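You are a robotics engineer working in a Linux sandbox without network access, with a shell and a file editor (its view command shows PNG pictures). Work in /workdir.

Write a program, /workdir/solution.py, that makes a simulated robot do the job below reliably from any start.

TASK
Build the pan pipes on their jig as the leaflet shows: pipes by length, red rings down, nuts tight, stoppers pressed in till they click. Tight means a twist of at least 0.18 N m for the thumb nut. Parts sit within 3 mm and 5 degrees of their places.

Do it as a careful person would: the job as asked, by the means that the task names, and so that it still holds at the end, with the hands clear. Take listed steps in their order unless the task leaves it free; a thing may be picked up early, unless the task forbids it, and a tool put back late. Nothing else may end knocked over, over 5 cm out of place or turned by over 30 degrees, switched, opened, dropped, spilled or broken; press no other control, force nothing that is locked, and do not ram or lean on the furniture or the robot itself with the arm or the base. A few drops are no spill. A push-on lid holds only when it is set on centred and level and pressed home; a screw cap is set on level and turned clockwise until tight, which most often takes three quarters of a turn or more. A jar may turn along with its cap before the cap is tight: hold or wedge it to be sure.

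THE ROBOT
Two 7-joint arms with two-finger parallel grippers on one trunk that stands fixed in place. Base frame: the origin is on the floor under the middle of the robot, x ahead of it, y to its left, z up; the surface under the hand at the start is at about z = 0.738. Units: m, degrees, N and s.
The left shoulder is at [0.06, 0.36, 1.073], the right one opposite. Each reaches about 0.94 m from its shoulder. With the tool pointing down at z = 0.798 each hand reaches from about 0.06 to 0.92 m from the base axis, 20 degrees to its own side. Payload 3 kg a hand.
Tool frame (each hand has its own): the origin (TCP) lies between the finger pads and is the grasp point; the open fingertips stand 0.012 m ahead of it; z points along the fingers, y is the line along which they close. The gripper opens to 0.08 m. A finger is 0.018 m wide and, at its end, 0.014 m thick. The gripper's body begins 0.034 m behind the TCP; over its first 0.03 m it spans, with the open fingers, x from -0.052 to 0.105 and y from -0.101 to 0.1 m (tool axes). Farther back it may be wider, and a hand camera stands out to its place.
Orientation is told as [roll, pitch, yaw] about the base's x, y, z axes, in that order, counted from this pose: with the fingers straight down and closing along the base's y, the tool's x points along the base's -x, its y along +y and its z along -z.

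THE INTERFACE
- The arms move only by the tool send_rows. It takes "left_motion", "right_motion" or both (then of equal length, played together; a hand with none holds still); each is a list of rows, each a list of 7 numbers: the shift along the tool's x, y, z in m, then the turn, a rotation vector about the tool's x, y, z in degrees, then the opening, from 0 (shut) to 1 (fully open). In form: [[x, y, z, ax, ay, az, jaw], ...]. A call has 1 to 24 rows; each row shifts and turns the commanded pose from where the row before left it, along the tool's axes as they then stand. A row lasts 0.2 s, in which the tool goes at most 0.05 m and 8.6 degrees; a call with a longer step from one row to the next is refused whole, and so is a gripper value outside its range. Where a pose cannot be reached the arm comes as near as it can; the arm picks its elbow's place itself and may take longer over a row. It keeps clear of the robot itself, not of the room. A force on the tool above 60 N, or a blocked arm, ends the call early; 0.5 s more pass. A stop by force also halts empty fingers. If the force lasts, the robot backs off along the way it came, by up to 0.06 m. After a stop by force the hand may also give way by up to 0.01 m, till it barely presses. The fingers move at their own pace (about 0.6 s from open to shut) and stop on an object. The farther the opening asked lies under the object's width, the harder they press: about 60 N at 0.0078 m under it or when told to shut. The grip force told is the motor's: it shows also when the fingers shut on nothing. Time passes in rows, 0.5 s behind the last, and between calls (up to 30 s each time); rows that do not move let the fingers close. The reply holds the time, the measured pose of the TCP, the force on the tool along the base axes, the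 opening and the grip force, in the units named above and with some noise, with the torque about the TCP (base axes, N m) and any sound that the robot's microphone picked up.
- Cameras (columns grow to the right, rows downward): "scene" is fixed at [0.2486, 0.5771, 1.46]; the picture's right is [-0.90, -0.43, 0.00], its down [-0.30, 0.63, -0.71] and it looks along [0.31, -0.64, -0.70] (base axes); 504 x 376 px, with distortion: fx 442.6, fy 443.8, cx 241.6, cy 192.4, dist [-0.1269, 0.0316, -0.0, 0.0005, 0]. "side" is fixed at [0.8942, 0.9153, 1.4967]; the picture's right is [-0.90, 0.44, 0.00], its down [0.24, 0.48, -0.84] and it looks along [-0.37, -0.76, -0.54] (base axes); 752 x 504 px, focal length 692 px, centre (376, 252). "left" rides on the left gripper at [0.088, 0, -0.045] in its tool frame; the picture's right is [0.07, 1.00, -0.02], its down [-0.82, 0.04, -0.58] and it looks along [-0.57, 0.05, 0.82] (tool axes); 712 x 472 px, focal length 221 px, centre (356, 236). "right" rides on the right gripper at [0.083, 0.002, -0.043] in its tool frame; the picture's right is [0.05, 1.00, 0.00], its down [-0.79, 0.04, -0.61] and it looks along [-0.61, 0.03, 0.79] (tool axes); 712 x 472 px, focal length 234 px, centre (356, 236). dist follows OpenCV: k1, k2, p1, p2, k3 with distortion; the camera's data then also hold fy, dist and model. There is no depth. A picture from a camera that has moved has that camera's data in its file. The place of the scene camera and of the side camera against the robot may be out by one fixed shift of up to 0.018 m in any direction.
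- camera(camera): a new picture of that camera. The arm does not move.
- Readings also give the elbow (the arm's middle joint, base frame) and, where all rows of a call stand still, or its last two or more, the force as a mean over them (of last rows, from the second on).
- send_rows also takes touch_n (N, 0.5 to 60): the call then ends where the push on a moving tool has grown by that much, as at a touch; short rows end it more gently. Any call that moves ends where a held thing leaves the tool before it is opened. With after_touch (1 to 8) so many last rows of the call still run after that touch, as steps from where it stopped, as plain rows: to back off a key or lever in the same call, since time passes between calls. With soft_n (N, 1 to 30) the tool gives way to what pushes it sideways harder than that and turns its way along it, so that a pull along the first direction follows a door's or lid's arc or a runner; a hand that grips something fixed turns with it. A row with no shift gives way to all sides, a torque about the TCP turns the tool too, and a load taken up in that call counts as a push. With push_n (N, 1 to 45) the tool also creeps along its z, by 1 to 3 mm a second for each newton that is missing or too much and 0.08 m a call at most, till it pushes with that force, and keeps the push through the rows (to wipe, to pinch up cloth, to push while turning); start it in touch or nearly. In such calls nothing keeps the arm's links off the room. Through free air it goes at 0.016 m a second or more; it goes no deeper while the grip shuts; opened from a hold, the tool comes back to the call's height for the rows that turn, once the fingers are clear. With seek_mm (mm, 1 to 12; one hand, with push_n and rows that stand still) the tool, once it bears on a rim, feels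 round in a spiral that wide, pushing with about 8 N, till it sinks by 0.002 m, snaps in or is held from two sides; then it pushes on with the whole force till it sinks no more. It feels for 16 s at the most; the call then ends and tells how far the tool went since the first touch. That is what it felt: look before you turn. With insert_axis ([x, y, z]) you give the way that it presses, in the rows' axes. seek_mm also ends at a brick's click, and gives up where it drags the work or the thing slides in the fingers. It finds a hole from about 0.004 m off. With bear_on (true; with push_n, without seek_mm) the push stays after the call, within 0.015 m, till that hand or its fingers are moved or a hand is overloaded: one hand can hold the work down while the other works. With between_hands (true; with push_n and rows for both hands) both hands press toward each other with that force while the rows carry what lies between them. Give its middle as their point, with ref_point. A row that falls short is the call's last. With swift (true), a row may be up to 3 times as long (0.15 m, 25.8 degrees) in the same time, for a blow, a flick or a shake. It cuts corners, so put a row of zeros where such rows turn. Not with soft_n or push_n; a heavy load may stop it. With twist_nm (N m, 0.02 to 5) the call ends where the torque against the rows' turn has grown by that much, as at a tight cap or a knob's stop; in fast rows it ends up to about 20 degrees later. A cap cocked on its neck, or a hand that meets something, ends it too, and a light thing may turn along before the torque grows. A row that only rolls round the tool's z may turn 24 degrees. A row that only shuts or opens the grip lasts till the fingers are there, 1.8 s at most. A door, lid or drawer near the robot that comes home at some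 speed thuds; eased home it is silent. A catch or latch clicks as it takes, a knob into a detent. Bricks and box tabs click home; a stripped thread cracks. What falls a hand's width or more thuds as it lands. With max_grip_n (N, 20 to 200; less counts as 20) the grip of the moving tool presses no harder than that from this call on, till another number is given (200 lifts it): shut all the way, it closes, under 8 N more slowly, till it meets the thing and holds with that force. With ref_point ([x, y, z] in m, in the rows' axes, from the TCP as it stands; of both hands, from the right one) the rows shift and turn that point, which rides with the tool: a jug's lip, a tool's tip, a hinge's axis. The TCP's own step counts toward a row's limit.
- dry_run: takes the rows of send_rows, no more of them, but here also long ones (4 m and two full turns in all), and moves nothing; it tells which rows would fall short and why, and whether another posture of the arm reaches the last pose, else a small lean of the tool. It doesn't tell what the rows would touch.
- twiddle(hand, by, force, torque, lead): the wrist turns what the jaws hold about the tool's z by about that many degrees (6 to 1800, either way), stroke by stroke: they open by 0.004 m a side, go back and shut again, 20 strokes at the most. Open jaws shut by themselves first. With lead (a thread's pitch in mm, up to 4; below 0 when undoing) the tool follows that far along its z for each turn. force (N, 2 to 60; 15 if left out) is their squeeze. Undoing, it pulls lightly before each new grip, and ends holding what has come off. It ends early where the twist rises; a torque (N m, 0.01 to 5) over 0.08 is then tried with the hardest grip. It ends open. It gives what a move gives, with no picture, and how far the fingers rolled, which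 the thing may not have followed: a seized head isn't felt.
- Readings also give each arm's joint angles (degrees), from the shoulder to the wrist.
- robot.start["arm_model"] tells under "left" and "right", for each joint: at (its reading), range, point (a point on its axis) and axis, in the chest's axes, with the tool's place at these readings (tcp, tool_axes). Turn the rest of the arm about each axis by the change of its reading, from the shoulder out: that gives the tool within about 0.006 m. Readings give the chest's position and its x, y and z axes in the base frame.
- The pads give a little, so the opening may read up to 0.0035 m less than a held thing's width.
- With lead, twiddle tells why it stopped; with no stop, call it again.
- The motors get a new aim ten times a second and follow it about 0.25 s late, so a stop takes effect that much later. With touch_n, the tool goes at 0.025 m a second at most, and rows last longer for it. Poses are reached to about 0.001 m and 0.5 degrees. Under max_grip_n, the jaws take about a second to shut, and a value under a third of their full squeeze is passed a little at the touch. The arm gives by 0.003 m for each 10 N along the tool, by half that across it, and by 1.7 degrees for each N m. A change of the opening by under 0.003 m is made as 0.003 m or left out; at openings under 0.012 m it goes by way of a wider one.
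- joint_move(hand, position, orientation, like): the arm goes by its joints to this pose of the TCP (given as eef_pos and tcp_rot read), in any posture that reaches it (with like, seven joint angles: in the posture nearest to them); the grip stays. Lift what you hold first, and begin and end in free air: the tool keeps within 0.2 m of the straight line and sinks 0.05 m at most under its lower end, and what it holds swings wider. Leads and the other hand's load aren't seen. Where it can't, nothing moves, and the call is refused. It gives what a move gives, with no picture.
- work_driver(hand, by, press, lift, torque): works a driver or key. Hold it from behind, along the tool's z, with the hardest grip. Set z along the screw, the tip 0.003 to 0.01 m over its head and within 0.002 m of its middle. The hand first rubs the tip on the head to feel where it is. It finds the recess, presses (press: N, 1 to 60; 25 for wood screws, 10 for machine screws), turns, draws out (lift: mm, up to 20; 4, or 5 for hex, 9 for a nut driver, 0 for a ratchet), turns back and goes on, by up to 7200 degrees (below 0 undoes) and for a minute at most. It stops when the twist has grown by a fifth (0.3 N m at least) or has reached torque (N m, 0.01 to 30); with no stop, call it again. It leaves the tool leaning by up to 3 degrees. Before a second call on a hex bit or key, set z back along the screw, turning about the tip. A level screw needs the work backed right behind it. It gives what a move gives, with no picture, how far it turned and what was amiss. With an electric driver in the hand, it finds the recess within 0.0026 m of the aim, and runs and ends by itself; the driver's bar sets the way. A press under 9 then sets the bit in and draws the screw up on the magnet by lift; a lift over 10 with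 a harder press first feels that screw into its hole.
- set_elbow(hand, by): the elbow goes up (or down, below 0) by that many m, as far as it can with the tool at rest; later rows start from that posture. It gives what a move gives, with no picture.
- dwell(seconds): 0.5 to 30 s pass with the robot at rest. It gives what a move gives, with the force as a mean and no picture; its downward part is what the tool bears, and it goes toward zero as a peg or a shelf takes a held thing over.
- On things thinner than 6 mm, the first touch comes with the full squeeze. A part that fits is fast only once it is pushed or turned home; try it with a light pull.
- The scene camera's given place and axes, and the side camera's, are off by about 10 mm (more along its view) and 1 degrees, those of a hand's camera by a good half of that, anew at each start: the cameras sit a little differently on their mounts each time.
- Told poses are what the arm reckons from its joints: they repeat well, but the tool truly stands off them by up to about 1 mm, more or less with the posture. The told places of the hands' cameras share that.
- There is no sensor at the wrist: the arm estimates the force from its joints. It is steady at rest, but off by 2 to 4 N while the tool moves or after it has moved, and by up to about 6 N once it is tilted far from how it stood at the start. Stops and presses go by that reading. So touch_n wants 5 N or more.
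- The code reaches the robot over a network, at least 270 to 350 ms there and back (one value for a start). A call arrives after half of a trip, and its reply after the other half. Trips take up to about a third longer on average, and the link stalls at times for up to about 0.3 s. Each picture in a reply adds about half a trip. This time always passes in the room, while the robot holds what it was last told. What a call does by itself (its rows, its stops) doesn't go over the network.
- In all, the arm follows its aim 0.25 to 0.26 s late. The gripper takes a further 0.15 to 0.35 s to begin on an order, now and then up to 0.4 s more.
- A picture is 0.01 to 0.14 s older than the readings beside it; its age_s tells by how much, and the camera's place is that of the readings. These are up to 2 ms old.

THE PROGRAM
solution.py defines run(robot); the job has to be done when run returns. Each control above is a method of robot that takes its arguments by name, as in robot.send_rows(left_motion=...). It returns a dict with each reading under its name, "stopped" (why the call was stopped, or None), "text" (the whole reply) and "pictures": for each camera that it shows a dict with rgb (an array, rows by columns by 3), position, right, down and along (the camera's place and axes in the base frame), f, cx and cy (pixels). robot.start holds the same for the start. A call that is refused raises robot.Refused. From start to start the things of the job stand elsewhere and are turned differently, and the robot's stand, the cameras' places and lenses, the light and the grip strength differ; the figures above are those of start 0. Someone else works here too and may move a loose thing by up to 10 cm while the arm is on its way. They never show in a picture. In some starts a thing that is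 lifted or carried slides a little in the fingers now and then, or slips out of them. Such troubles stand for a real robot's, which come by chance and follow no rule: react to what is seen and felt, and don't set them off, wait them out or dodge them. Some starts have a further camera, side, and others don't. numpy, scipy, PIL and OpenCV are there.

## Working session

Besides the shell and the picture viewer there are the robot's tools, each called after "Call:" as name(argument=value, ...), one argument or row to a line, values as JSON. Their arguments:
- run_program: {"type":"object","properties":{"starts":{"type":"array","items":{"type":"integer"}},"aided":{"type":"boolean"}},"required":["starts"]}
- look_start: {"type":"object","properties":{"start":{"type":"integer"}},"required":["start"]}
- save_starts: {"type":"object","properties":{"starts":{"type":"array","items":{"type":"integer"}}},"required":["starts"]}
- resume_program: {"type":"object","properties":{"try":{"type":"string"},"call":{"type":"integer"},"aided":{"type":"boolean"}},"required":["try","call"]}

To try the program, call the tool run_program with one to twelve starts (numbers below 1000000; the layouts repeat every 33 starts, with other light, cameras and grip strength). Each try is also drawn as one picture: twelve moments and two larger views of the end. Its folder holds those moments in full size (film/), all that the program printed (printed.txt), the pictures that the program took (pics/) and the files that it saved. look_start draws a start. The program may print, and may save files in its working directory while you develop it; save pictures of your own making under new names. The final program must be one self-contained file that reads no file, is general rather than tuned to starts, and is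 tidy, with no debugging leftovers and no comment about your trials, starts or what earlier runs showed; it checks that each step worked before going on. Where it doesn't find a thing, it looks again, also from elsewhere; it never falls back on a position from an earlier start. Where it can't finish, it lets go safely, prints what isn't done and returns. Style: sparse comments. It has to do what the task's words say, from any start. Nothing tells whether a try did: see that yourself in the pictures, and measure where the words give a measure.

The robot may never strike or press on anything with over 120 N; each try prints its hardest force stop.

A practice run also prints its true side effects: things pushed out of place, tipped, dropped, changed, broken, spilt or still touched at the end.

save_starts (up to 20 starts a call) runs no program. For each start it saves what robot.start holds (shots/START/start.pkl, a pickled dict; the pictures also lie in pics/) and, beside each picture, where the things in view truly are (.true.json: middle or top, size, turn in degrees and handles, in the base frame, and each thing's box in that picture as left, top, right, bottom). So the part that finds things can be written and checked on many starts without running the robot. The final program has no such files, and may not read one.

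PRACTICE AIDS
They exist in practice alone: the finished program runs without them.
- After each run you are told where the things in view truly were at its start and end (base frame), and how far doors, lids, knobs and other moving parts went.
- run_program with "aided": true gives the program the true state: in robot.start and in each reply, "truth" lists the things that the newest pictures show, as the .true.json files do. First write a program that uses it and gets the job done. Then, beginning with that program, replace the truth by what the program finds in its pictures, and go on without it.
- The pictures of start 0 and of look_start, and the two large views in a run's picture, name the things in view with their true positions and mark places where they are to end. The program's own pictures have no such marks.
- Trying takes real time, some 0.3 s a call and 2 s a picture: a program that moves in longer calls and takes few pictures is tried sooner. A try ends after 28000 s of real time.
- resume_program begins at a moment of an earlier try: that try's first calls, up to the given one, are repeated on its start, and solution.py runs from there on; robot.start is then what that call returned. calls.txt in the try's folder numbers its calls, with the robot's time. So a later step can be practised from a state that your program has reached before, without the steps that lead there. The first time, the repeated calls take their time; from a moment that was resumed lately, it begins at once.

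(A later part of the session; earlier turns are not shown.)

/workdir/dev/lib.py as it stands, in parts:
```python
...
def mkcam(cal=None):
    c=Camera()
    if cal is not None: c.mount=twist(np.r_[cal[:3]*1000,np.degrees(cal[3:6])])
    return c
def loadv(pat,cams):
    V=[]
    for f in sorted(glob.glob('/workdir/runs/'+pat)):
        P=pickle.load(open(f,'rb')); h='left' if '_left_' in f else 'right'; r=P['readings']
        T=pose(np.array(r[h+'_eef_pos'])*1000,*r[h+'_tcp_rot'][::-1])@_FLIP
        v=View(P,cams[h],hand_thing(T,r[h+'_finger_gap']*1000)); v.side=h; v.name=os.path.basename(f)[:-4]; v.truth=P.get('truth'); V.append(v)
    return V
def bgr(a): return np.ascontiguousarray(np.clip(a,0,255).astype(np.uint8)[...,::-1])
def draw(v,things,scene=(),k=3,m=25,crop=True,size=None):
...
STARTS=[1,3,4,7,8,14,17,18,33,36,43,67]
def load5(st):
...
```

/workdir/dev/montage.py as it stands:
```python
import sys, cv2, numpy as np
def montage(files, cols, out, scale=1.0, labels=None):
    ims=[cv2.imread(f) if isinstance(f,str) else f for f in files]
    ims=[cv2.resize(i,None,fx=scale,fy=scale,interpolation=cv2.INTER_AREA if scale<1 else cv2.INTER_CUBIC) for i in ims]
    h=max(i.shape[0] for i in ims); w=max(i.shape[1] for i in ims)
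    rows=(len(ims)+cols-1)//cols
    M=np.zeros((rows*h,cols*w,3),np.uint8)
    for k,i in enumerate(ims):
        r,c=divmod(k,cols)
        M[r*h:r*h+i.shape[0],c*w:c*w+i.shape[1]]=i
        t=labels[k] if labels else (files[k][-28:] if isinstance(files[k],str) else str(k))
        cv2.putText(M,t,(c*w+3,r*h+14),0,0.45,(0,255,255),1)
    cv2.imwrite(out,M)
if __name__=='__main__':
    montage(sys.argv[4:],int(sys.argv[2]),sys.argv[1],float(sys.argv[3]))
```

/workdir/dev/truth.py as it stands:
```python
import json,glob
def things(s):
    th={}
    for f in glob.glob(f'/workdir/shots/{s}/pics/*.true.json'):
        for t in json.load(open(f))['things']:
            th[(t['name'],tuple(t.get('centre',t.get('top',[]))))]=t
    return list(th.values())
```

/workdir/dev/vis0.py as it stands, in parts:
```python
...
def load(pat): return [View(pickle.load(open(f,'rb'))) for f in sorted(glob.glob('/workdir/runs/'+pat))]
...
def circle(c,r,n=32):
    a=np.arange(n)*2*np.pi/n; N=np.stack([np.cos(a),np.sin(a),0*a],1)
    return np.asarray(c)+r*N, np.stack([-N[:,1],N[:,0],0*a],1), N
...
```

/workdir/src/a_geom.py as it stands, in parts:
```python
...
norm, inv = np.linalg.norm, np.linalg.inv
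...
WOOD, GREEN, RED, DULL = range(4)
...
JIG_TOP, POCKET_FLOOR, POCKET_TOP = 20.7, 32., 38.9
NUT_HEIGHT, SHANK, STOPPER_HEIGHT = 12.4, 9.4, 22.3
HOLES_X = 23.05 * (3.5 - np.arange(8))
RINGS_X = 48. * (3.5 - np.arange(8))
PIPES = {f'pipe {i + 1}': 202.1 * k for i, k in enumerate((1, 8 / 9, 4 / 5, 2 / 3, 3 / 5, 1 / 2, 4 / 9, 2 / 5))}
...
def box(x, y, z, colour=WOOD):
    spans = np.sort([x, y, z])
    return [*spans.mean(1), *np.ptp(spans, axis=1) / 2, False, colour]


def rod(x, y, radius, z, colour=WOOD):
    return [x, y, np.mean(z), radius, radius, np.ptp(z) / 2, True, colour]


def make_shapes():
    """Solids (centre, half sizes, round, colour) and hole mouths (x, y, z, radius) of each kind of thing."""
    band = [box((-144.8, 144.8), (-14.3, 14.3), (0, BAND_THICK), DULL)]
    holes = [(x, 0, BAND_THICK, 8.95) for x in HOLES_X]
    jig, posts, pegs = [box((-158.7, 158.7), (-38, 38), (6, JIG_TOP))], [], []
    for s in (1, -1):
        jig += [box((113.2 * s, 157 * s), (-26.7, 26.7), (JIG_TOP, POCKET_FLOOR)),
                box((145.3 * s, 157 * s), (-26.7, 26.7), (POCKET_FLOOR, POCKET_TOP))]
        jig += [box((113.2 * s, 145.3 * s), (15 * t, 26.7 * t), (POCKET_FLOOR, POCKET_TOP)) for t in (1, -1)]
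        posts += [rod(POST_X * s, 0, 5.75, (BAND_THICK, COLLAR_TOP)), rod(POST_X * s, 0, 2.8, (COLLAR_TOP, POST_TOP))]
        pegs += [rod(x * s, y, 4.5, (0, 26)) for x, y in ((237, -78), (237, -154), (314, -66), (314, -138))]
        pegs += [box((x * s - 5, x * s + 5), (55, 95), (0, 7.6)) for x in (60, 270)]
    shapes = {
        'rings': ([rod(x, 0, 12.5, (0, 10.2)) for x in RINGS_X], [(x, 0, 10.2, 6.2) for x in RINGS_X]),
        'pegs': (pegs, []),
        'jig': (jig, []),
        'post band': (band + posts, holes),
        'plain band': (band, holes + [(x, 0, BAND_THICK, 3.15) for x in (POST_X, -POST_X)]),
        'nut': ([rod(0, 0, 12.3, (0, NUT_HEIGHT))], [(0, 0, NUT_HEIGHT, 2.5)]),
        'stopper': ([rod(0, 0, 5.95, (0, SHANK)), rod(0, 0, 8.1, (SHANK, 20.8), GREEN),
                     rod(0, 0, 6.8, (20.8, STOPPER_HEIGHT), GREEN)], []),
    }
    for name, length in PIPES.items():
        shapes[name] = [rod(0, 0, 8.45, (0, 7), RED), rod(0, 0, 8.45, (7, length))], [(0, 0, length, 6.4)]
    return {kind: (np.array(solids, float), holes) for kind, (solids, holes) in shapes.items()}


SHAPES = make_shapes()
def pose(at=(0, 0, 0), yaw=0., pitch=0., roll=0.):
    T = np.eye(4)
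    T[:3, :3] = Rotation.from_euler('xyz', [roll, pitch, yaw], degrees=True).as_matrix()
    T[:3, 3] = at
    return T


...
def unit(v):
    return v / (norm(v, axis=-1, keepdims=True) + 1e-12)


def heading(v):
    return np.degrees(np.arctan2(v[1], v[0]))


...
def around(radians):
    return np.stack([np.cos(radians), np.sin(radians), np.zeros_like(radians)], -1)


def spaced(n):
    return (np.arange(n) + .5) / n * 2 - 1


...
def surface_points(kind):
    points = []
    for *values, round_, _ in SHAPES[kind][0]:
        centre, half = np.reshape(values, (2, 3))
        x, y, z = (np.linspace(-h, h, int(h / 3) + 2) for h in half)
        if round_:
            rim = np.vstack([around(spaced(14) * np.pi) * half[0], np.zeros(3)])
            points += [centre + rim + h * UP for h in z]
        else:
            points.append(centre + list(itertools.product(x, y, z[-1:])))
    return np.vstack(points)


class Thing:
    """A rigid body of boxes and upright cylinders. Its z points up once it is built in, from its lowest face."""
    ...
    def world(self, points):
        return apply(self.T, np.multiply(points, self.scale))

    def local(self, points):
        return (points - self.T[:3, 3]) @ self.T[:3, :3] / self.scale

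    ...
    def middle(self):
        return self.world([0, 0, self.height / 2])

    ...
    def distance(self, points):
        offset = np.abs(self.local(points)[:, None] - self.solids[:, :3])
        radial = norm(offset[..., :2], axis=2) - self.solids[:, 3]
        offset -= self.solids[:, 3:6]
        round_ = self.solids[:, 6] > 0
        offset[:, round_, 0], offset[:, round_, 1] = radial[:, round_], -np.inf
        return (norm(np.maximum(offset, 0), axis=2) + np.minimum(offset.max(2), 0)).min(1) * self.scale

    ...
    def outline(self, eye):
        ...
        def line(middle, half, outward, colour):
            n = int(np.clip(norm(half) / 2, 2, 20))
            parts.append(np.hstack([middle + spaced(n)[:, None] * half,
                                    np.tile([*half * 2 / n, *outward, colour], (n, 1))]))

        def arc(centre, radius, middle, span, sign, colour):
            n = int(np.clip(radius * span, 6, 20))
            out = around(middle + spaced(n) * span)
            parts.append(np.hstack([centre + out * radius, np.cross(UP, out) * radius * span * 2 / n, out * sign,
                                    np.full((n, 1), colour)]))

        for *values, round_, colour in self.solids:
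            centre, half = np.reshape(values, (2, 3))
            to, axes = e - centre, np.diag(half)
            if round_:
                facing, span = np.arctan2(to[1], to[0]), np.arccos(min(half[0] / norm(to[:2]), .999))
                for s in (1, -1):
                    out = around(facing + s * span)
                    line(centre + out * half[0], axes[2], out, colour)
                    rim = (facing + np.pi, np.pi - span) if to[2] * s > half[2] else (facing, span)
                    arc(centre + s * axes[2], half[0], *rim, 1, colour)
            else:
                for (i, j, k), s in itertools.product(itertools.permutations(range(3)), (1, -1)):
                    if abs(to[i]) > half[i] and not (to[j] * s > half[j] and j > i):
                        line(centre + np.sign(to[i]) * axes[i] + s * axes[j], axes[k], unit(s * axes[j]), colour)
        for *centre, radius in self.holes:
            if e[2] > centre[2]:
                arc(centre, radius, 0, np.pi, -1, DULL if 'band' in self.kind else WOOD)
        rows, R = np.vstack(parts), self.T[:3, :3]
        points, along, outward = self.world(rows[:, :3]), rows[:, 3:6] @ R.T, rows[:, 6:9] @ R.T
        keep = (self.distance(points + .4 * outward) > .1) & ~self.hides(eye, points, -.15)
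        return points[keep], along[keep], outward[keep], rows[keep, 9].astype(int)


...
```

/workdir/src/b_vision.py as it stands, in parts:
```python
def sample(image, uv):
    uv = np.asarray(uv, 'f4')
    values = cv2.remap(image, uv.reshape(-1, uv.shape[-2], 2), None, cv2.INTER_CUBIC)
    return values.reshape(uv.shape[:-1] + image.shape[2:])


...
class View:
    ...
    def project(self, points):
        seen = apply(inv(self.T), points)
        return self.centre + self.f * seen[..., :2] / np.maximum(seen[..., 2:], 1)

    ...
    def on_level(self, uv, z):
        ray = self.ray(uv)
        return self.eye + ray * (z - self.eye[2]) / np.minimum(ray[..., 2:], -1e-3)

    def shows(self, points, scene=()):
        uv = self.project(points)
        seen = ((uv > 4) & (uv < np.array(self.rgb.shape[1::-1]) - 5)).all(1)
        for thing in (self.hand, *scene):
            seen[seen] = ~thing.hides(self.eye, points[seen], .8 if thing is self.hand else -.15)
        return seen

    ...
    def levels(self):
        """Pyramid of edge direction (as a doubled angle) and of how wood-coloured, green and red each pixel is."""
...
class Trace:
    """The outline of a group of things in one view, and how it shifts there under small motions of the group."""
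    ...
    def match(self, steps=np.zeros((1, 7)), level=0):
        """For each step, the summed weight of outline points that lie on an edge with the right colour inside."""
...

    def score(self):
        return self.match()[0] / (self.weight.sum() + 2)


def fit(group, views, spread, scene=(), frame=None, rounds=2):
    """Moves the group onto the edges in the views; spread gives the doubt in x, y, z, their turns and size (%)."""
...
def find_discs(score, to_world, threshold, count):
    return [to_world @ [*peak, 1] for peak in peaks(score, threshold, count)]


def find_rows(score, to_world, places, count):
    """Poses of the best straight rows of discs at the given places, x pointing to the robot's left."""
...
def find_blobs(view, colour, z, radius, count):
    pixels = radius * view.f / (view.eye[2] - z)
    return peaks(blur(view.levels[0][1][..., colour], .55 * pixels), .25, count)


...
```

```bash
cd /workdir/src && cat > c_bench.py <<'E'
def family(kind):
    return 'pipe' if kind in PIPES else kind.split()[-1]


def lying(thing):
    return abs(thing.T[2, 2]) < .6


def doubt_of(thing, shift):
    if family(thing.kind) == 'band':
        return shift, shift, 2, 0, 1, shift / 3
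    return shift, shift, 0, 0, 0, lying(thing) * shift * 110 / thing.height


class Bench:
    """What is known of the work. The tray's x runs to the robot's left and its y toward the robot."""
    SURE = {'band': .36, 'nut': .5, 'pipe': .42, 'stopper': .45, 'jig': .35}

    def __init__(self, rings):
        self.rings, self.scale, self.mat = rings, rings.scale, rings.T[2, 3]
        self.fixed = [rings, self.make('pegs', rings.T)]
        self.jig = self.make('jig', rings.T @ pose([0, -102.4 * self.scale, 0]))
        self.built, self.loose, self.held = [self.jig], [], []

    def make(self, kind, T):
        return Thing(kind, T, self.scale)

    @property
    def things(self):
        return self.fixed + self.built + self.loose + self.held

    @property
    def missing(self):
        kinds = [thing.kind for thing in self.things]
        return [kind for kind, count in KIT.items() if kinds.count(kind) < count]

    def ground(self, point):
        x, y, _ = self.rings.local(point)
        if (np.abs(self.jig.local(point)[:2]) < (113, 38)).all():
            return self.mat + JIG_TOP * self.scale
        return self.mat - 10 * (abs(x) > 400 or not -200 < y < 115)

    def spot(self, view, uv, height):
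        """Where a thing stands that is seen at uv, that high over its support."""
        point = view.on_level(uv, self.mat + height)
        return view.on_level(uv, self.ground(point) + height)

    def guesses(self, name, view):
        """Lists of rival readings, one list for each place in the view that looks like a part of that family."""
        s, half = self.scale, (510, 270)

        def discs(height, *rims):
            return view.discs(self.rings.T @ pose(UP * height * s), half, *rims)

        def laid(kind, point, at, yaw, pitch):
            return self.make(kind, pose(point, yaw, pitch) @ pose(-UP * at * s))

        if name == 'band':
            for T in find_rows(*discs(17, (8.95 * s, 0, -1)), HOLES_X * s, 5):
                yield [self.make(kind, T @ pose(-UP * BAND_THICK * s)) for kind in ('post band', 'plain band')]
        elif name == 'nut':
            for point in find_discs(*discs(NUT_HEIGHT, (12.3 * s, 1, 1), (2.7, 0, -1)), .35, 14):
                yield [laid('nut', self.spot(view, view.project(point), NUT_HEIGHT * s), NUT_HEIGHT, 0, 0)]
        elif name == 'stopper':
            for uv in find_blobs(view, GREEN, self.mat, 7, 60):
                yield ([laid('stopper', self.spot(view, uv, 8 * s), 15.5, yaw, 93) for yaw in range(0, 360, 30)]
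                       + [laid('stopper', self.spot(view, uv, h * s), 15.5, 0, tip) for h, tip in ((16, 0), (7, 180))])
        elif name == 'pipe':
            kinds = [kind for kind in PIPES if all(t.kind != kind for t in self.built + self.held)]
            for kind in kinds:
                for point in find_discs(*discs(PIPES[kind], (6.4 * s, 0, -1)), .6, 12):
                    yield [laid(kind, self.spot(view, view.project(point), PIPES[kind] * s), PIPES[kind], 0, 0)]
            for uv in find_blobs(view, RED, self.mat, 4, 12):
                point, ways = self.spot(view, uv, 8.45 * s), around(spaced(120) * np.pi)
                spokes = view.project(point + ways[:, None] * np.arange(15, 80, 5)[:, None])
                wood = sample(view.levels[2][1], spokes / 4)[..., WOOD].mean(1)
                if wood.max() > .6:
                    yield [laid(kind, point, 3.5, heading(ways[wood.argmax()]), 90) for kind in kinds]

    def is_free(self, thing, others):
        x, y, _ = self.rings.local(thing.middle)
        core = thing.world(thing.solids[:, :3])
        return abs(x) < 500 and -260 < y < 175 and all(
            other.distance(core).min() > 1 and thing.distance(other.middle[None])[0] > 1 for other in others)

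    def rate(self, thing, views, shift):
        """Fits the thing to the views that show it; None where none does."""
        views = [view for view in views if Trace([thing], view, self.things).share > .55]
        return fit([thing], views, doubt_of(thing, shift), self.things) if views else None

    def check(self, view):
        """Follows the loose things that the view shows, and forgets those that are no longer there."""
        for thing in list(self.loose):
            if norm(view.eye - thing.middle) < 400 and unit(view.eye - thing.middle)[2] > .6:
                trial = self.make(thing.kind, thing.T)
                self.loose.remove(thing)
                score = self.rate(trial, [view], 1.5)
                if score is None or score > self.SURE[family(thing.kind)] * .8:
                    self.loose.append(thing)
                    thing.T = trial.T if family(thing.kind) != 'band' else thing.T

    def search(self, views):
        """Looks in the views for every family of parts that is short of a member."""
        for name in ('band', 'pipe', 'stopper', 'nut'):
            if name not in map(family, self.missing):
                continue
            known = [thing for thing in self.loose if family(thing.kind) == name]
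            self.loose = [thing for thing in self.loose if thing not in known]
            others = self.built + self.loose + [self.rings] * (name == 'nut')
            rated = [(self.rate(thing, views, 1.5), thing) for thing in known]
            rated = [(self.SURE[name] + .1 if score is None else score, thing) for score, thing in rated]
            for view, rivals in ((view, rivals) for view in views for rivals in self.guesses(name, view)):
                sure = [thing for score, thing in rated if score > self.SURE[name] + .2]
                rivals = [thing for thing in rivals if self.is_free(thing, others + sure * (name != 'pipe'))]
                rough = [np.mean([Trace([thing], view, ()).score(level) for level in (0, 1)]) for thing in rivals]
                for i in np.argsort(rough)[::-1][:3]:
                    if rough[i] > .15:
                        rated.append((self.rate(rivals[i], views, 2) or 0, rivals[i]))
            for score, thing in sorted(rated, key=lambda pair: -pair[0]):
                if score > self.SURE[name] and thing.kind in self.missing and self.is_free(thing, others + self.loose):
                    self.loose.append(thing)
                thing.score = score
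            self.rated[name] = rated
    rated = {}
E
python3 - <<'E'
b=open('/workdir/src/b_vision.py').read()
b=b.replace("""    def score(self):
        return self.match()[0] /""","""    def score(self, level=0):
        return self.match(level=level)[0] /""")
open('/workdir/src/b_vision.py','w').write(b)
E
cd ../dev && cat > t3.py <<'E'
from lib import *
from truth import things as TT
NM={'cane pipe':'pipe','thumb nut':'nut','pipe stopper':'stopper','post band':'band','plain band':'band'}
ims=[]
for st in STARTS[int(sys.argv[1]):int(sys.argv[2])]:
    V,r=load5(st); W=[v for v in V if 'cal' in v.name]; fit([r],W[:2]+W[5:7],(1,1,1,0,0,.3,.5))
    B=Bench(r); js=fit([B.jig],W[:3],(3,3,0,0,0,1))
    U=[V[2],V[7],V[8],V[15],V[16]]
    t=time.time(); B.search(U); print(st,'jig %.2f'%js,r.local(B.jig.T[:3,3])[:2],'missing',B.missing,'%.0fs'%(time.time()-t))
    for nm in B.rated:
        acc=sorted(round(float(s),2) for s,t in B.rated[nm] if t in B.loose)
        def same(a,b): return a.kind==b.kind and norm(a.middle-b.middle)<4 and a.T[:3,2]@b.T[:3,2]>.9
        rej=sorted([(round(float(s),2),min([(round(float(l.score),2)) for l in B.loose if not B.is_free(t,[l])] or [0])) for s,t in B.rated[nm] if not any(same(t,l) for l in B.loose)])[-3:]
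        err=[min(norm((l.world([0,0,l.height/2])-np.array(x['centre'])*1000)) for l in B.loose if family(l.kind)==nm) for x in TT(st) if NM.get(x['name'])==nm and acc]
        print('  ',nm,len(B.rated[nm]),acc,'rej',rej,'err %.1f'%max(err or [0]))
    ims.append(draw(V[2],[t for t in B.loose if t.kind=='stopper'],B.things,k=2,m=12))
montage(ims,1,'/tmp/m.png')
E
python3 t3.py 0 4
```

```text
1 jig 0.64 [  -0.21 -101.7 ] missing ['pipe 2'] 15s
   band 4 [0.67, 0.73] rej [(0.48, 0.73), (0.7, 0.67)] err 2.4
   pipe 80 [0.44, 0.51, 0.51, 0.54, 0.58, 0.59, 0.59] rej [(0.56, 0.59), (0.58, 0.58), (0.58, 0.58)] err 55.0
   stopper 108 [0.48, 0.5, 0.52, 0.53, 0.53, 0.53, 0.54, 0.55] rej [(0.47, 0.55), (0.47, 0.55), (0.47, 0.55)] err 1.3
   nut 21 [0.54, 0.62] rej [(0.25, 0), (0.27, 0), (0.28, 0)] err 1.3
3 jig 0.59 [  -0.32 -102.8 ] missing ['pipe 4', 'stopper'] 12s
   band 6 [0.61, 0.72] rej [(0.44, 0.61), (0.47, 0.72), (0.66, 0.61)] err 2.7
   pipe 74 [0.43, 0.45, 0.48, 0.51, 0.52, 0.56, 0.6] rej [(0.49, 0.51), (0.52, 0.56), (0.57, 0.6)] err 104.4
   stopper 76 [0.48, 0.49, 0.49, 0.5, 0.5, 0.52, 0.55] rej [(0.32, 0.5), (0.42, 0), (0.42, 0)] err 1.4
   nut 16 [0.51, 0.57] rej [(0.2, 0), (0.23, 0), (0.32, 0)] err 1.2
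4 jig 0.49 [  -0.29 -102.23] missing ['nut', 'pipe 4', 'pipe 6', 'stopper'] 13s
   band 6 [0.4, 0.62] rej [(0.46, 0.4), (0.59, 0.4), (0.59, 0.62)] err 23.2
   pipe 84 [0.43, 0.45, 0.45, 0.47, 0.48, 0.49] rej [(0.45, 0.47), (0.49, 0.49), (0.49, 0.49)] err 74.7
   stopper 86 [0.48, 0.48, 0.49, 0.49, 0.5] rej [(0.42, 0), (0.42, 0), (0.43, 0)] err 21.4
   nut 21 [] rej [(0.49, 0), (0.49, 0), (0.49, 0)] err 0.0
7 jig 0.63 [  -0.48 -102.19] missing ['pipe 4', 'pipe 5'] 13s
   band 6 [0.59, 0.71] rej [(0.41, 0.59), (0.47, 0.71), (0.61, 0.59)] err 1.4
   pipe 102 [0.44, 0.48, 0.5, 0.53, 0.54, 0.54] rej [(0.47, 0.5), (0.47, 0.53), (0.53, 0.54)] err 89.8
   stopper 78 [0.49, 0.49, 0.51, 0.52, 0.54, 0.57, 0.68, 0.7] rej [(0.34, 0.7), (0.36, 0.49), (0.38, 0.49)] err 0.8
   nut 21 [0.59, 0.64] rej [(0.27, 0), (0.34, 0), (0.37, 0)] err 0.6
```

```bash
cd /workdir/dev && cat >> lib.py <<'E'
def load0(pat):
    cams={h:mkcam(np.load(f'/workdir/dev/cal0_{h}.npy')) for h in('left','right')}
    C=loadv('004_start0/p0[01][02]*cal.pkl',cams)
    rings=Thing('rings',pose([603.2,-24.1,747.7],82.78)@pose([0,100,0]),.975)
    for h in cams:
        g=rings.world([(x,y,0) for x in range(-200,201,10) for y in range(-50,51,10)])
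        cams[h].gain=128/np.median(np.vstack([sample(v.rgb,v.project(g[v.shows(g)])) for v in C if v.side==h]),0)
    return loadv(pat,cams),rings
def drawm(v,things,scene=(),size=300):
    T=Trace(list(things),v,scene); uv=T.uv
    w=T.weight; T.weight=np.eye(len(uv)); sc=T.match()[0]
    k=float(np.clip(size/(np.ptp(uv,axis=0).max()+10),.3,10)); m=int(5*k)
    lo=np.maximum(uv.min(0).astype(int)-5,0); hi=uv.max(0).astype(int)+6
    im=cv2.resize(bgr(v.rgb*v.camera.gain*1.2)[lo[1]:hi[1],lo[0]:hi[0]],None,fx=k,fy=k,interpolation=cv2.INTER_CUBIC)
    for u,s in zip((uv-lo+.5)*k-.5,sc): cv2.circle(im,tuple(int(round(x)) for x in u),1,(255,255,0) if s>.5 else (0,255,255) if s>.25 else (255,0,255),-1)
    return cv2.rotate(im,cv2.ROTATE_180)
E
cat > t4.py <<'E'
from lib import *
V,r=load0('008_start0/p00[289]*.pkl'); V2,_=load0('002_start0/p01[01]*.pkl'); B=Bench(r); ims=[]
for v in (V[1],V2[1]):
    B.loose=[]; B.search([v])
    for t in sorted([t for t in B.loose if t.kind=='stopper'],key=lambda t:norm(t.middle-v.eye))[:3]: ims.append(drawm(v,[t],B.things))
V,r=load5(1)
for k,p in (('pipe 1',(737,-283)),('pipe 6',(725,-222)),('pipe 3',(659,259))):
    t=Thing(k,pose([*p,r.T[2,3]])); W=[V[7],V[8],V[9]] if p[1]<0 else V[15:18]
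    print(fit([t],W,(2,2,0,0,0,0)),[round(Trace([t],v,()).score(),2) for v in W])
    ims+=[drawm(v,[t]) for v in W[::2]]
t=Thing('x',pose([725,-222,r.T[2,3]]),shape=(np.array([rod(0,0,8.45,(0,7),RED),rod(0,0,8.45,(7,20))]),[])); fit([t],[V[2]],(2,2,0,0,0,0)); ims.append(drawm(V[2],[t]))
t=Thing('nut',pose([587,245,r.T[2,3]])); fit([t],[V[2]],(2,2,0,0,0,0)); ims.append(drawm(V[2],[t]))
t=Thing('nut',pose([587,245,r.T[2,3]])); fit([t],[V[15]],(2,2,0,0,0,0)); ims.append(drawm(V[15],[t]))
montage(ims,5,'/tmp/m.png')
E
python3 t4.py
```

```text
0.5496985613730108 [np.float64(0.57), np.float64(0.5), np.float64(0.54)]
0.5031840656648069 [np.float64(0.44), np.float64(0.49), np.float64(0.53)]
0.5588423324332034 [np.float64(0.49), np.float64(0.53), np.float64(0.6)]
```

View /tmp/m.png

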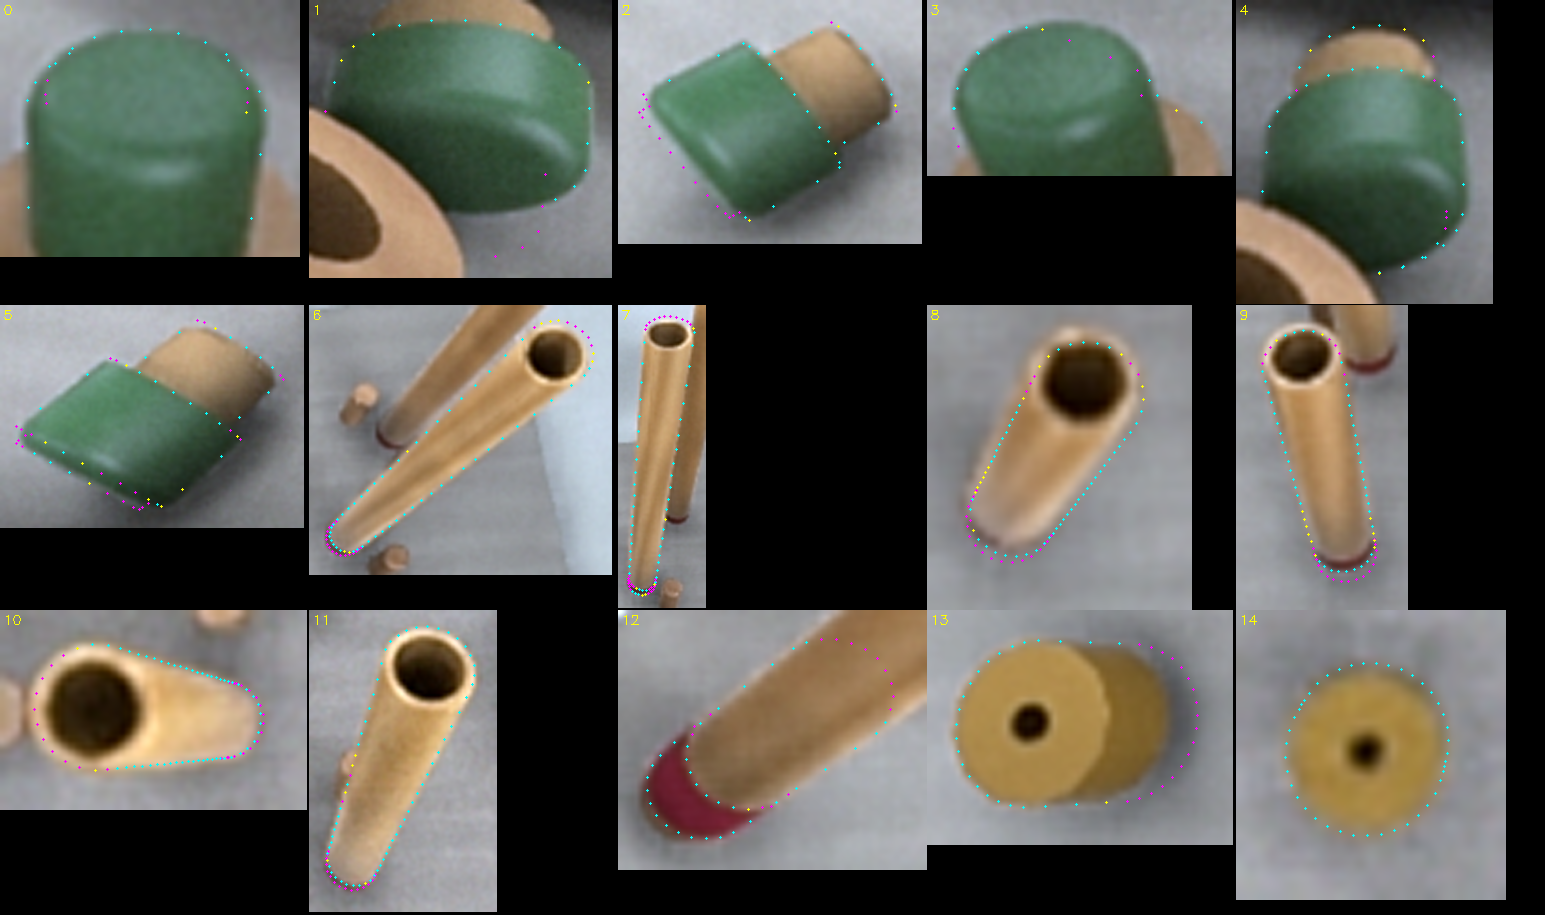

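```bash
cd /workdir/dev && sed -i "s/arc(centre, radius, 0, np.pi, -1, DULL/arc(centre + .12 * UP, radius, 0, np.pi, -1, DULL/" ../src/a_geom.py && cat > t5.py <<'E'
from lib import *
from truth import things as TT
inst={'stopper':[],'nut':[],'pipe':[],'rings':[],'jig':[],'band':[]}
for st in (1,7,18,67):
    V,r=load5(st); W=[v for v in V if 'cal' in v.name][:5]; fit([r],W+V[7:9],(1,1,1,0,0,.3,.5))
    B=Bench(r); fit([B.jig],W,(3,3,0,0,0,1)); B.search([V[2],V[7],V[8]])
    for t in B.loose+[r,B.jig]:
        U=[v for v in W+V[7:10]*(family(t.kind)=='pipe') if Trace([t],v,B.things).share>.5]
        if len(U)>=3: inst[family(t.kind)].append((t,U,B.things))
def shp(nm,q,t):
    if nm=='stopper': return [rod(0,0,q[0],(q[6],2)),rod(0,0,q[1],(2,9.4)),rod(0,0,q[2],(9.4,13),GREEN),rod(0,0,q[3],(13,q[4]),GREEN),rod(0,0,q[5],(q[4],q[7]),GREEN)],[]
    if nm=='nut': return [rod(0,0,q[0],(q[1],q[2]))],[(0,0,q[2],q[3])]
    if nm=='pipe': L=PIPES[t.kind]+q[5]; return [rod(0,0,q[0],(q[4],q[1]),RED),rod(0,0,q[2],(q[1],L))],[(0,0,L,q[3])]
    if nm=='rings': return [rod(x,0,q[0],(q[1],q[2])) for x in RINGS_X],[(x,0,q[2],q[3]) for x in RINGS_X]
Q={'stopper':[5.5,5.95,8.3,8,20,6.5,0,21.5],'nut':[12.3,2,12.4,2.5],'pipe':[8.3,7,8.45,6.4,.5,0],'rings':[12.5,0,10.2,6.2]}
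for nm,q in Q.items():
    I=inst[nm][:10]; q=np.array(q,float)
    def ev(q):
        tot=[]
        for t,U,sc in I:
            s,h=shp(nm,q,t); t.solids=np.array(s,float); t.holes=h
            tot+=[Trace([t],v,sc[:1]).score() for v in U]
        return np.mean(tot)
    for d in (.8,.4,.2,.1):
        ev(q)
        for t,U,sc in I: fit([t],U,(.5,.5,0,0,0,3*lying(t)),sc,rounds=1)
        b=ev(q)
        for i in range(len(q)):
            for s in (d,-d):
                while True:
                    p=q.copy(); p[i]+=s; e=ev(p)
                    if e<=b: break
                    b,q=e,p
    print(nm,len(I),q,round(b,3))
E
time python3 t5.py
```

```text
stopper 10 [ 5.5   6.15  7.6   8.   20.8   7.6   0.3  21.  ] 0.595
nut 6 [11.7  3.8 12.4  2.5] 0.809
pipe 10 [ 4.9   9.    8.25  6.1  -0.1  -1.2 ] 0.553
rings 4 [12.5  0.4 10.   6.1] 0.782
real	1m1.931s
user	1m6.768s
sys	0m0.516s
```

```bash
cd /workdir/dev && cat > t4.py <<'E'
from lib import *
def crop(v,c,h,k=6): 
    c=np.round(c).astype(int); return cv2.rotate(cv2.resize(bgr(v.rgb*v.camera.gain*1.3)[max(c[1]-h,0):c[1]+h,max(c[0]-h,0):c[0]+h],None,fx=k,fy=k,interpolation=cv2.INTER_CUBIC),1)
ims=[]
for pat,off in (('007_start0/p002*',10),('007_start0/p009*',None),('008_start0/p010*',8),('008_start0/p016*',10)):
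    v=load0(pat)[0][0]
    if off: ims.append(crop(v,v.project(v.hand.world([0,0,off])),40,5))
V,r=load5(1)
for v,p in ((V[3],(587,245,744)),(V[3],(615,-264,744)),(V[3],(725,-222,744)),(V[6],(725,-222,744)),(V[4],(587,245,744))):
    ims.append(crop(v,v.project(p),25,8))
montage(ims,4,'/tmp/m.png')
E
python3 t4.py
```

```text
(no output)
```

View /tmp/m.png

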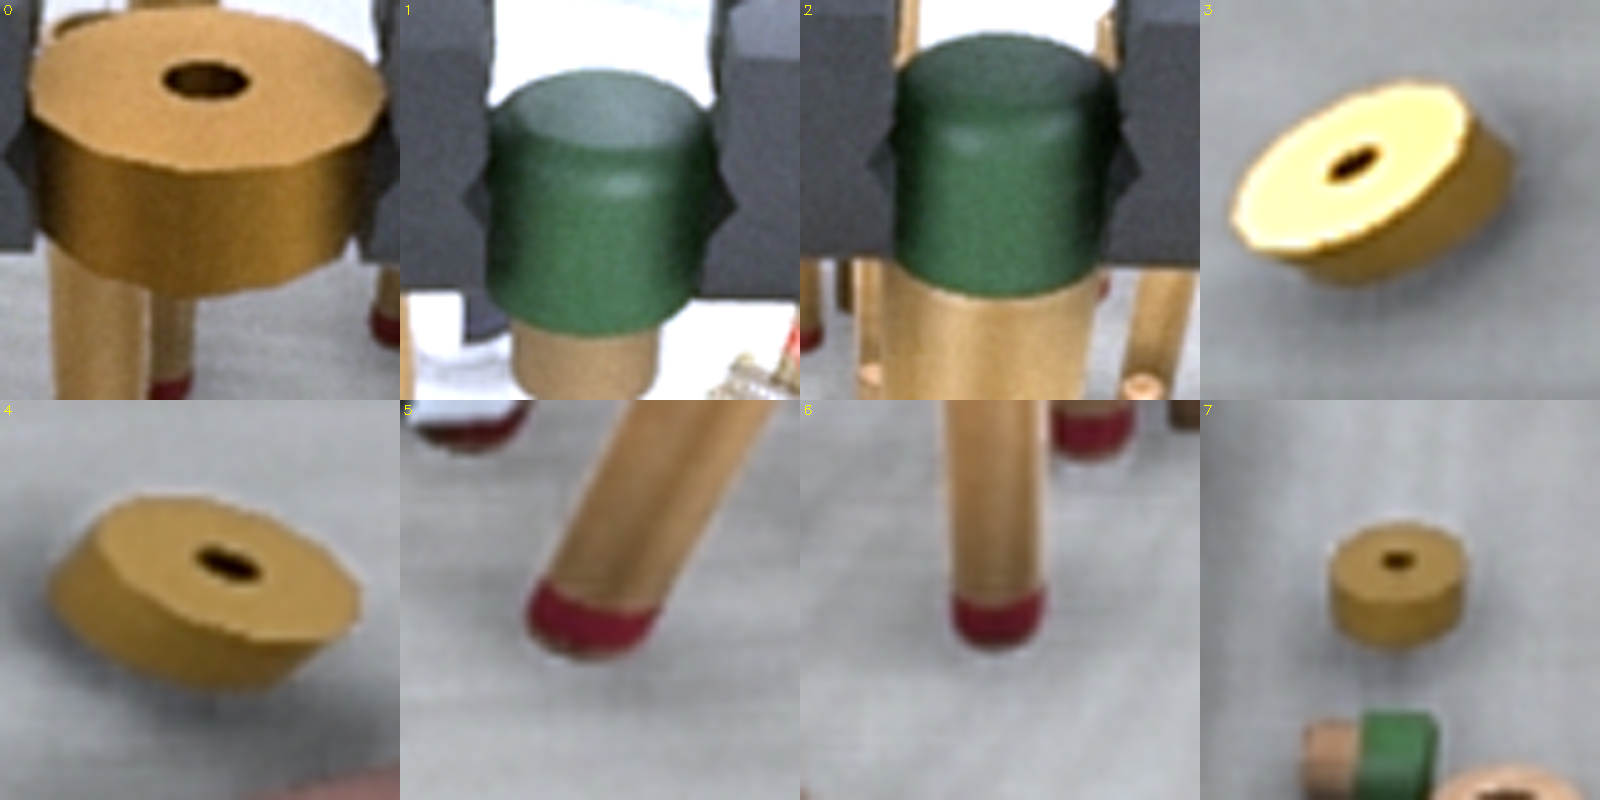

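```bash
cd /workdir/src && python3 - <<'E'
a=open('a_geom.py').read()
a=a.replace("False, colour]","False, colour, 0]")
a=a.replace("def rod(x, y, radius, z, colour=WOOD):","def rod(x, y, radius, z, colour=WOOD, flare=0.):").replace("True, colour]","True, colour, flare]")
a=a.replace("(centre, half sizes, round, colour)","(centre, half sizes, round, colour, flare at the foot)")
a=a.replace("for *values, round_, _ in SHAPES","for *values, round_, _, _ in SHAPES").replace("for *values, round_, colour in self.solids","for *values, round_, colour, flare in self.solids")
a=a.replace("line(centre + out * half[0], axes[2], out, colour)","line(centre + out * (half[0] + flare / 2), axes[2] - out * flare / 2, out, colour)")
a=a.replace("arc(centre + s * axes[2], half[0], *rim, 1, colour)","arc(centre + s * axes[2], half[0] + flare * (s < 0), *rim, 1, colour)")
a=a.replace("[rod(0, 0, 12.3, (0, NUT_HEIGHT))]","[rod(0, 0, 11.9, (3.7, NUT_HEIGHT))]")
a=a.replace("""[rod(0, 0, 5.95, (0, SHANK)), rod(0, 0, 8.1, (SHANK, 20.8), GREEN),
                     rod(0, 0, 6.8, (20.8, STOPPER_HEIGHT), GREEN)]""","[rod(0, 0, 6, (.6, SHANK)), rod(0, 0, 7.6, (SHANK, 21.4), GREEN, .6)]")
a=a.replace("[rod(0, 0, 8.45, (0, 7), RED), rod(0, 0, 8.45, (7, length))], [(0, 0, length, 6.4)]","[rod(0, 0, 8.3, (2, 8.5), RED), rod(0, 0, 8.3, (8.5, length))], [(0, 0, length, 6.2)]")
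open('a_geom.py','w').write(a)
E
cd ../dev && python3 - <<'E'
s=open('t5.py').read()
s=s.replace("def shp(nm,q,t):","""V0,r0=load0('008_start0/p00[89]*.pkl'); V0+=load0('002_start0/p01[01]*.pkl')[0]+load0('006_start0/p00[07]*.pkl')[0]
close=[]
for v in V0:
    B=Bench(r0); B.search([v])
    for t in B.loose:
        if t.kind=='stopper' and norm(t.middle-v.eye)<170: close.append((t,[v],B.things))
inst['stopper']=close[:12]+inst['stopper'][::5]
def shp(nm,q,t):""")
import re
s=re.sub(r"if nm=='stopper': return.*","if nm=='stopper': return [rod(0,0,q[0],(q[1],q[2])),rod(0,0,q[3],(q[2],q[4]),GREEN,q[5])],[]",s)
s=re.sub(r"if nm=='pipe': L=.*","if nm=='pipe': L=PIPES[t.kind]+q[4]; return [rod(0,0,q[0],(q[1],q[2]),RED),rod(0,0,q[0],(q[2],L))],[(0,0,L,q[3])]",s)
s=re.sub(r"Q=\{.*","Q={'stopper':[6,.6,9.4,7.6,21.4,.6],'pipe':[8.3,2,8.5,6.2,0]}",s).replace("[:10]","[:18]").replace("(.8,.4,.2,.1)","(.4,.2,.2,.1)")
open('t5.py','w').write(s)
E
time python3 t5.py
```

```text
stopper 18 [ 5.8  0.6  9.9  7.6 21.3  0.6] 0.622
pipe 13 [ 8.2  2.   8.7  6.  -1.1] 0.523
real	0m52.024s
user	0m56.008s
sys	0m0.633s
```

```bash
cd /workdir/src && sed -i "s/rod(0, 0, 8.3, (2, 8.5), RED), rod(0, 0, 8.3, (8.5, length))\], \[(0, 0, length, 6.2)\]/rod(0, 0, 8.2, (2, 8.7), RED), rod(0, 0, 8.2, (8.7, length))], [(0, 0, length, 6.1)]/; s/rod(0, 0, 6, (.6, SHANK))/rod(0, 0, 5.85, (.6, SHANK))/; s/12.4, 9.4, 22.3/12.4, 9.9, 22.3/" a_geom.py && cd ../dev && cat > t4.py <<'E'
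from lib import *
from truth import things as TT
ims=[]
for st in (1,4):
  V,r=load5(st); fit([r],V[2:9],(1,1,1,0,0,.3,.5)); P=[x for x in TT(st) if 'cane' in x['name']]; P.sort(key=lambda x:-x['size'][2]); print(r.T[2,3],r.scale,P[0]['foot_top_z'])
  for k,x in list(zip(PIPES,P))[::2]:
    p=np.array(x['centre'][:2])*1000
    t=Thing(k,pose([*p,r.T[2,3]]),r.scale); W=[V[7],V[8],V[9]] if r.local(t.middle)[0]<0 else V[15:18]
    print(k,round(fit([t],W,(2,2,1,0,0,0)),2),[round(float(Trace([t],v,()).score()),2) for v in W],t.T[:3,3]-[*p,r.T[2,3]])
    ims+=[drawm(v,[t]) for v in W[::2]]
montage(ims[:15],5,'/tmp/m.png')
E
python3 t4.py
```

```text
738.2010114594018 0.9993233265043223 [0.738, 0.94]
pipe 1 0.59 [0.62, 0.59, 0.54] [-0.39 -0.07 -0.54]
pipe 3 0.59 [0.57, 0.55, 0.6] [0.42 1.11 1.37]
pipe 5 0.53 [0.53, 0.47, 0.55] [0.64 0.68 0.69]
pipe 7 0.47 [0.43, 0.4, 0.53] [ 0.06  0.62 -0.48]
748.9763722726328 1.021671514644156 [0.749, 0.956]
pipe 1 0.49 [0.48, 0.47, 0.49] [ 0.23 -1.78 -1.01]
pipe 3 0.5 [0.5, 0.47, 0.49] [ 0.52 -0.17 -0.16]
pipe 5 0.51 [0.47, 0.45, 0.59] [ 0.04 -0.13  1.9 ]
pipe 7 0.4 [0.37, 0.35, 0.44] [-0.2  -0.67  0.23]
```

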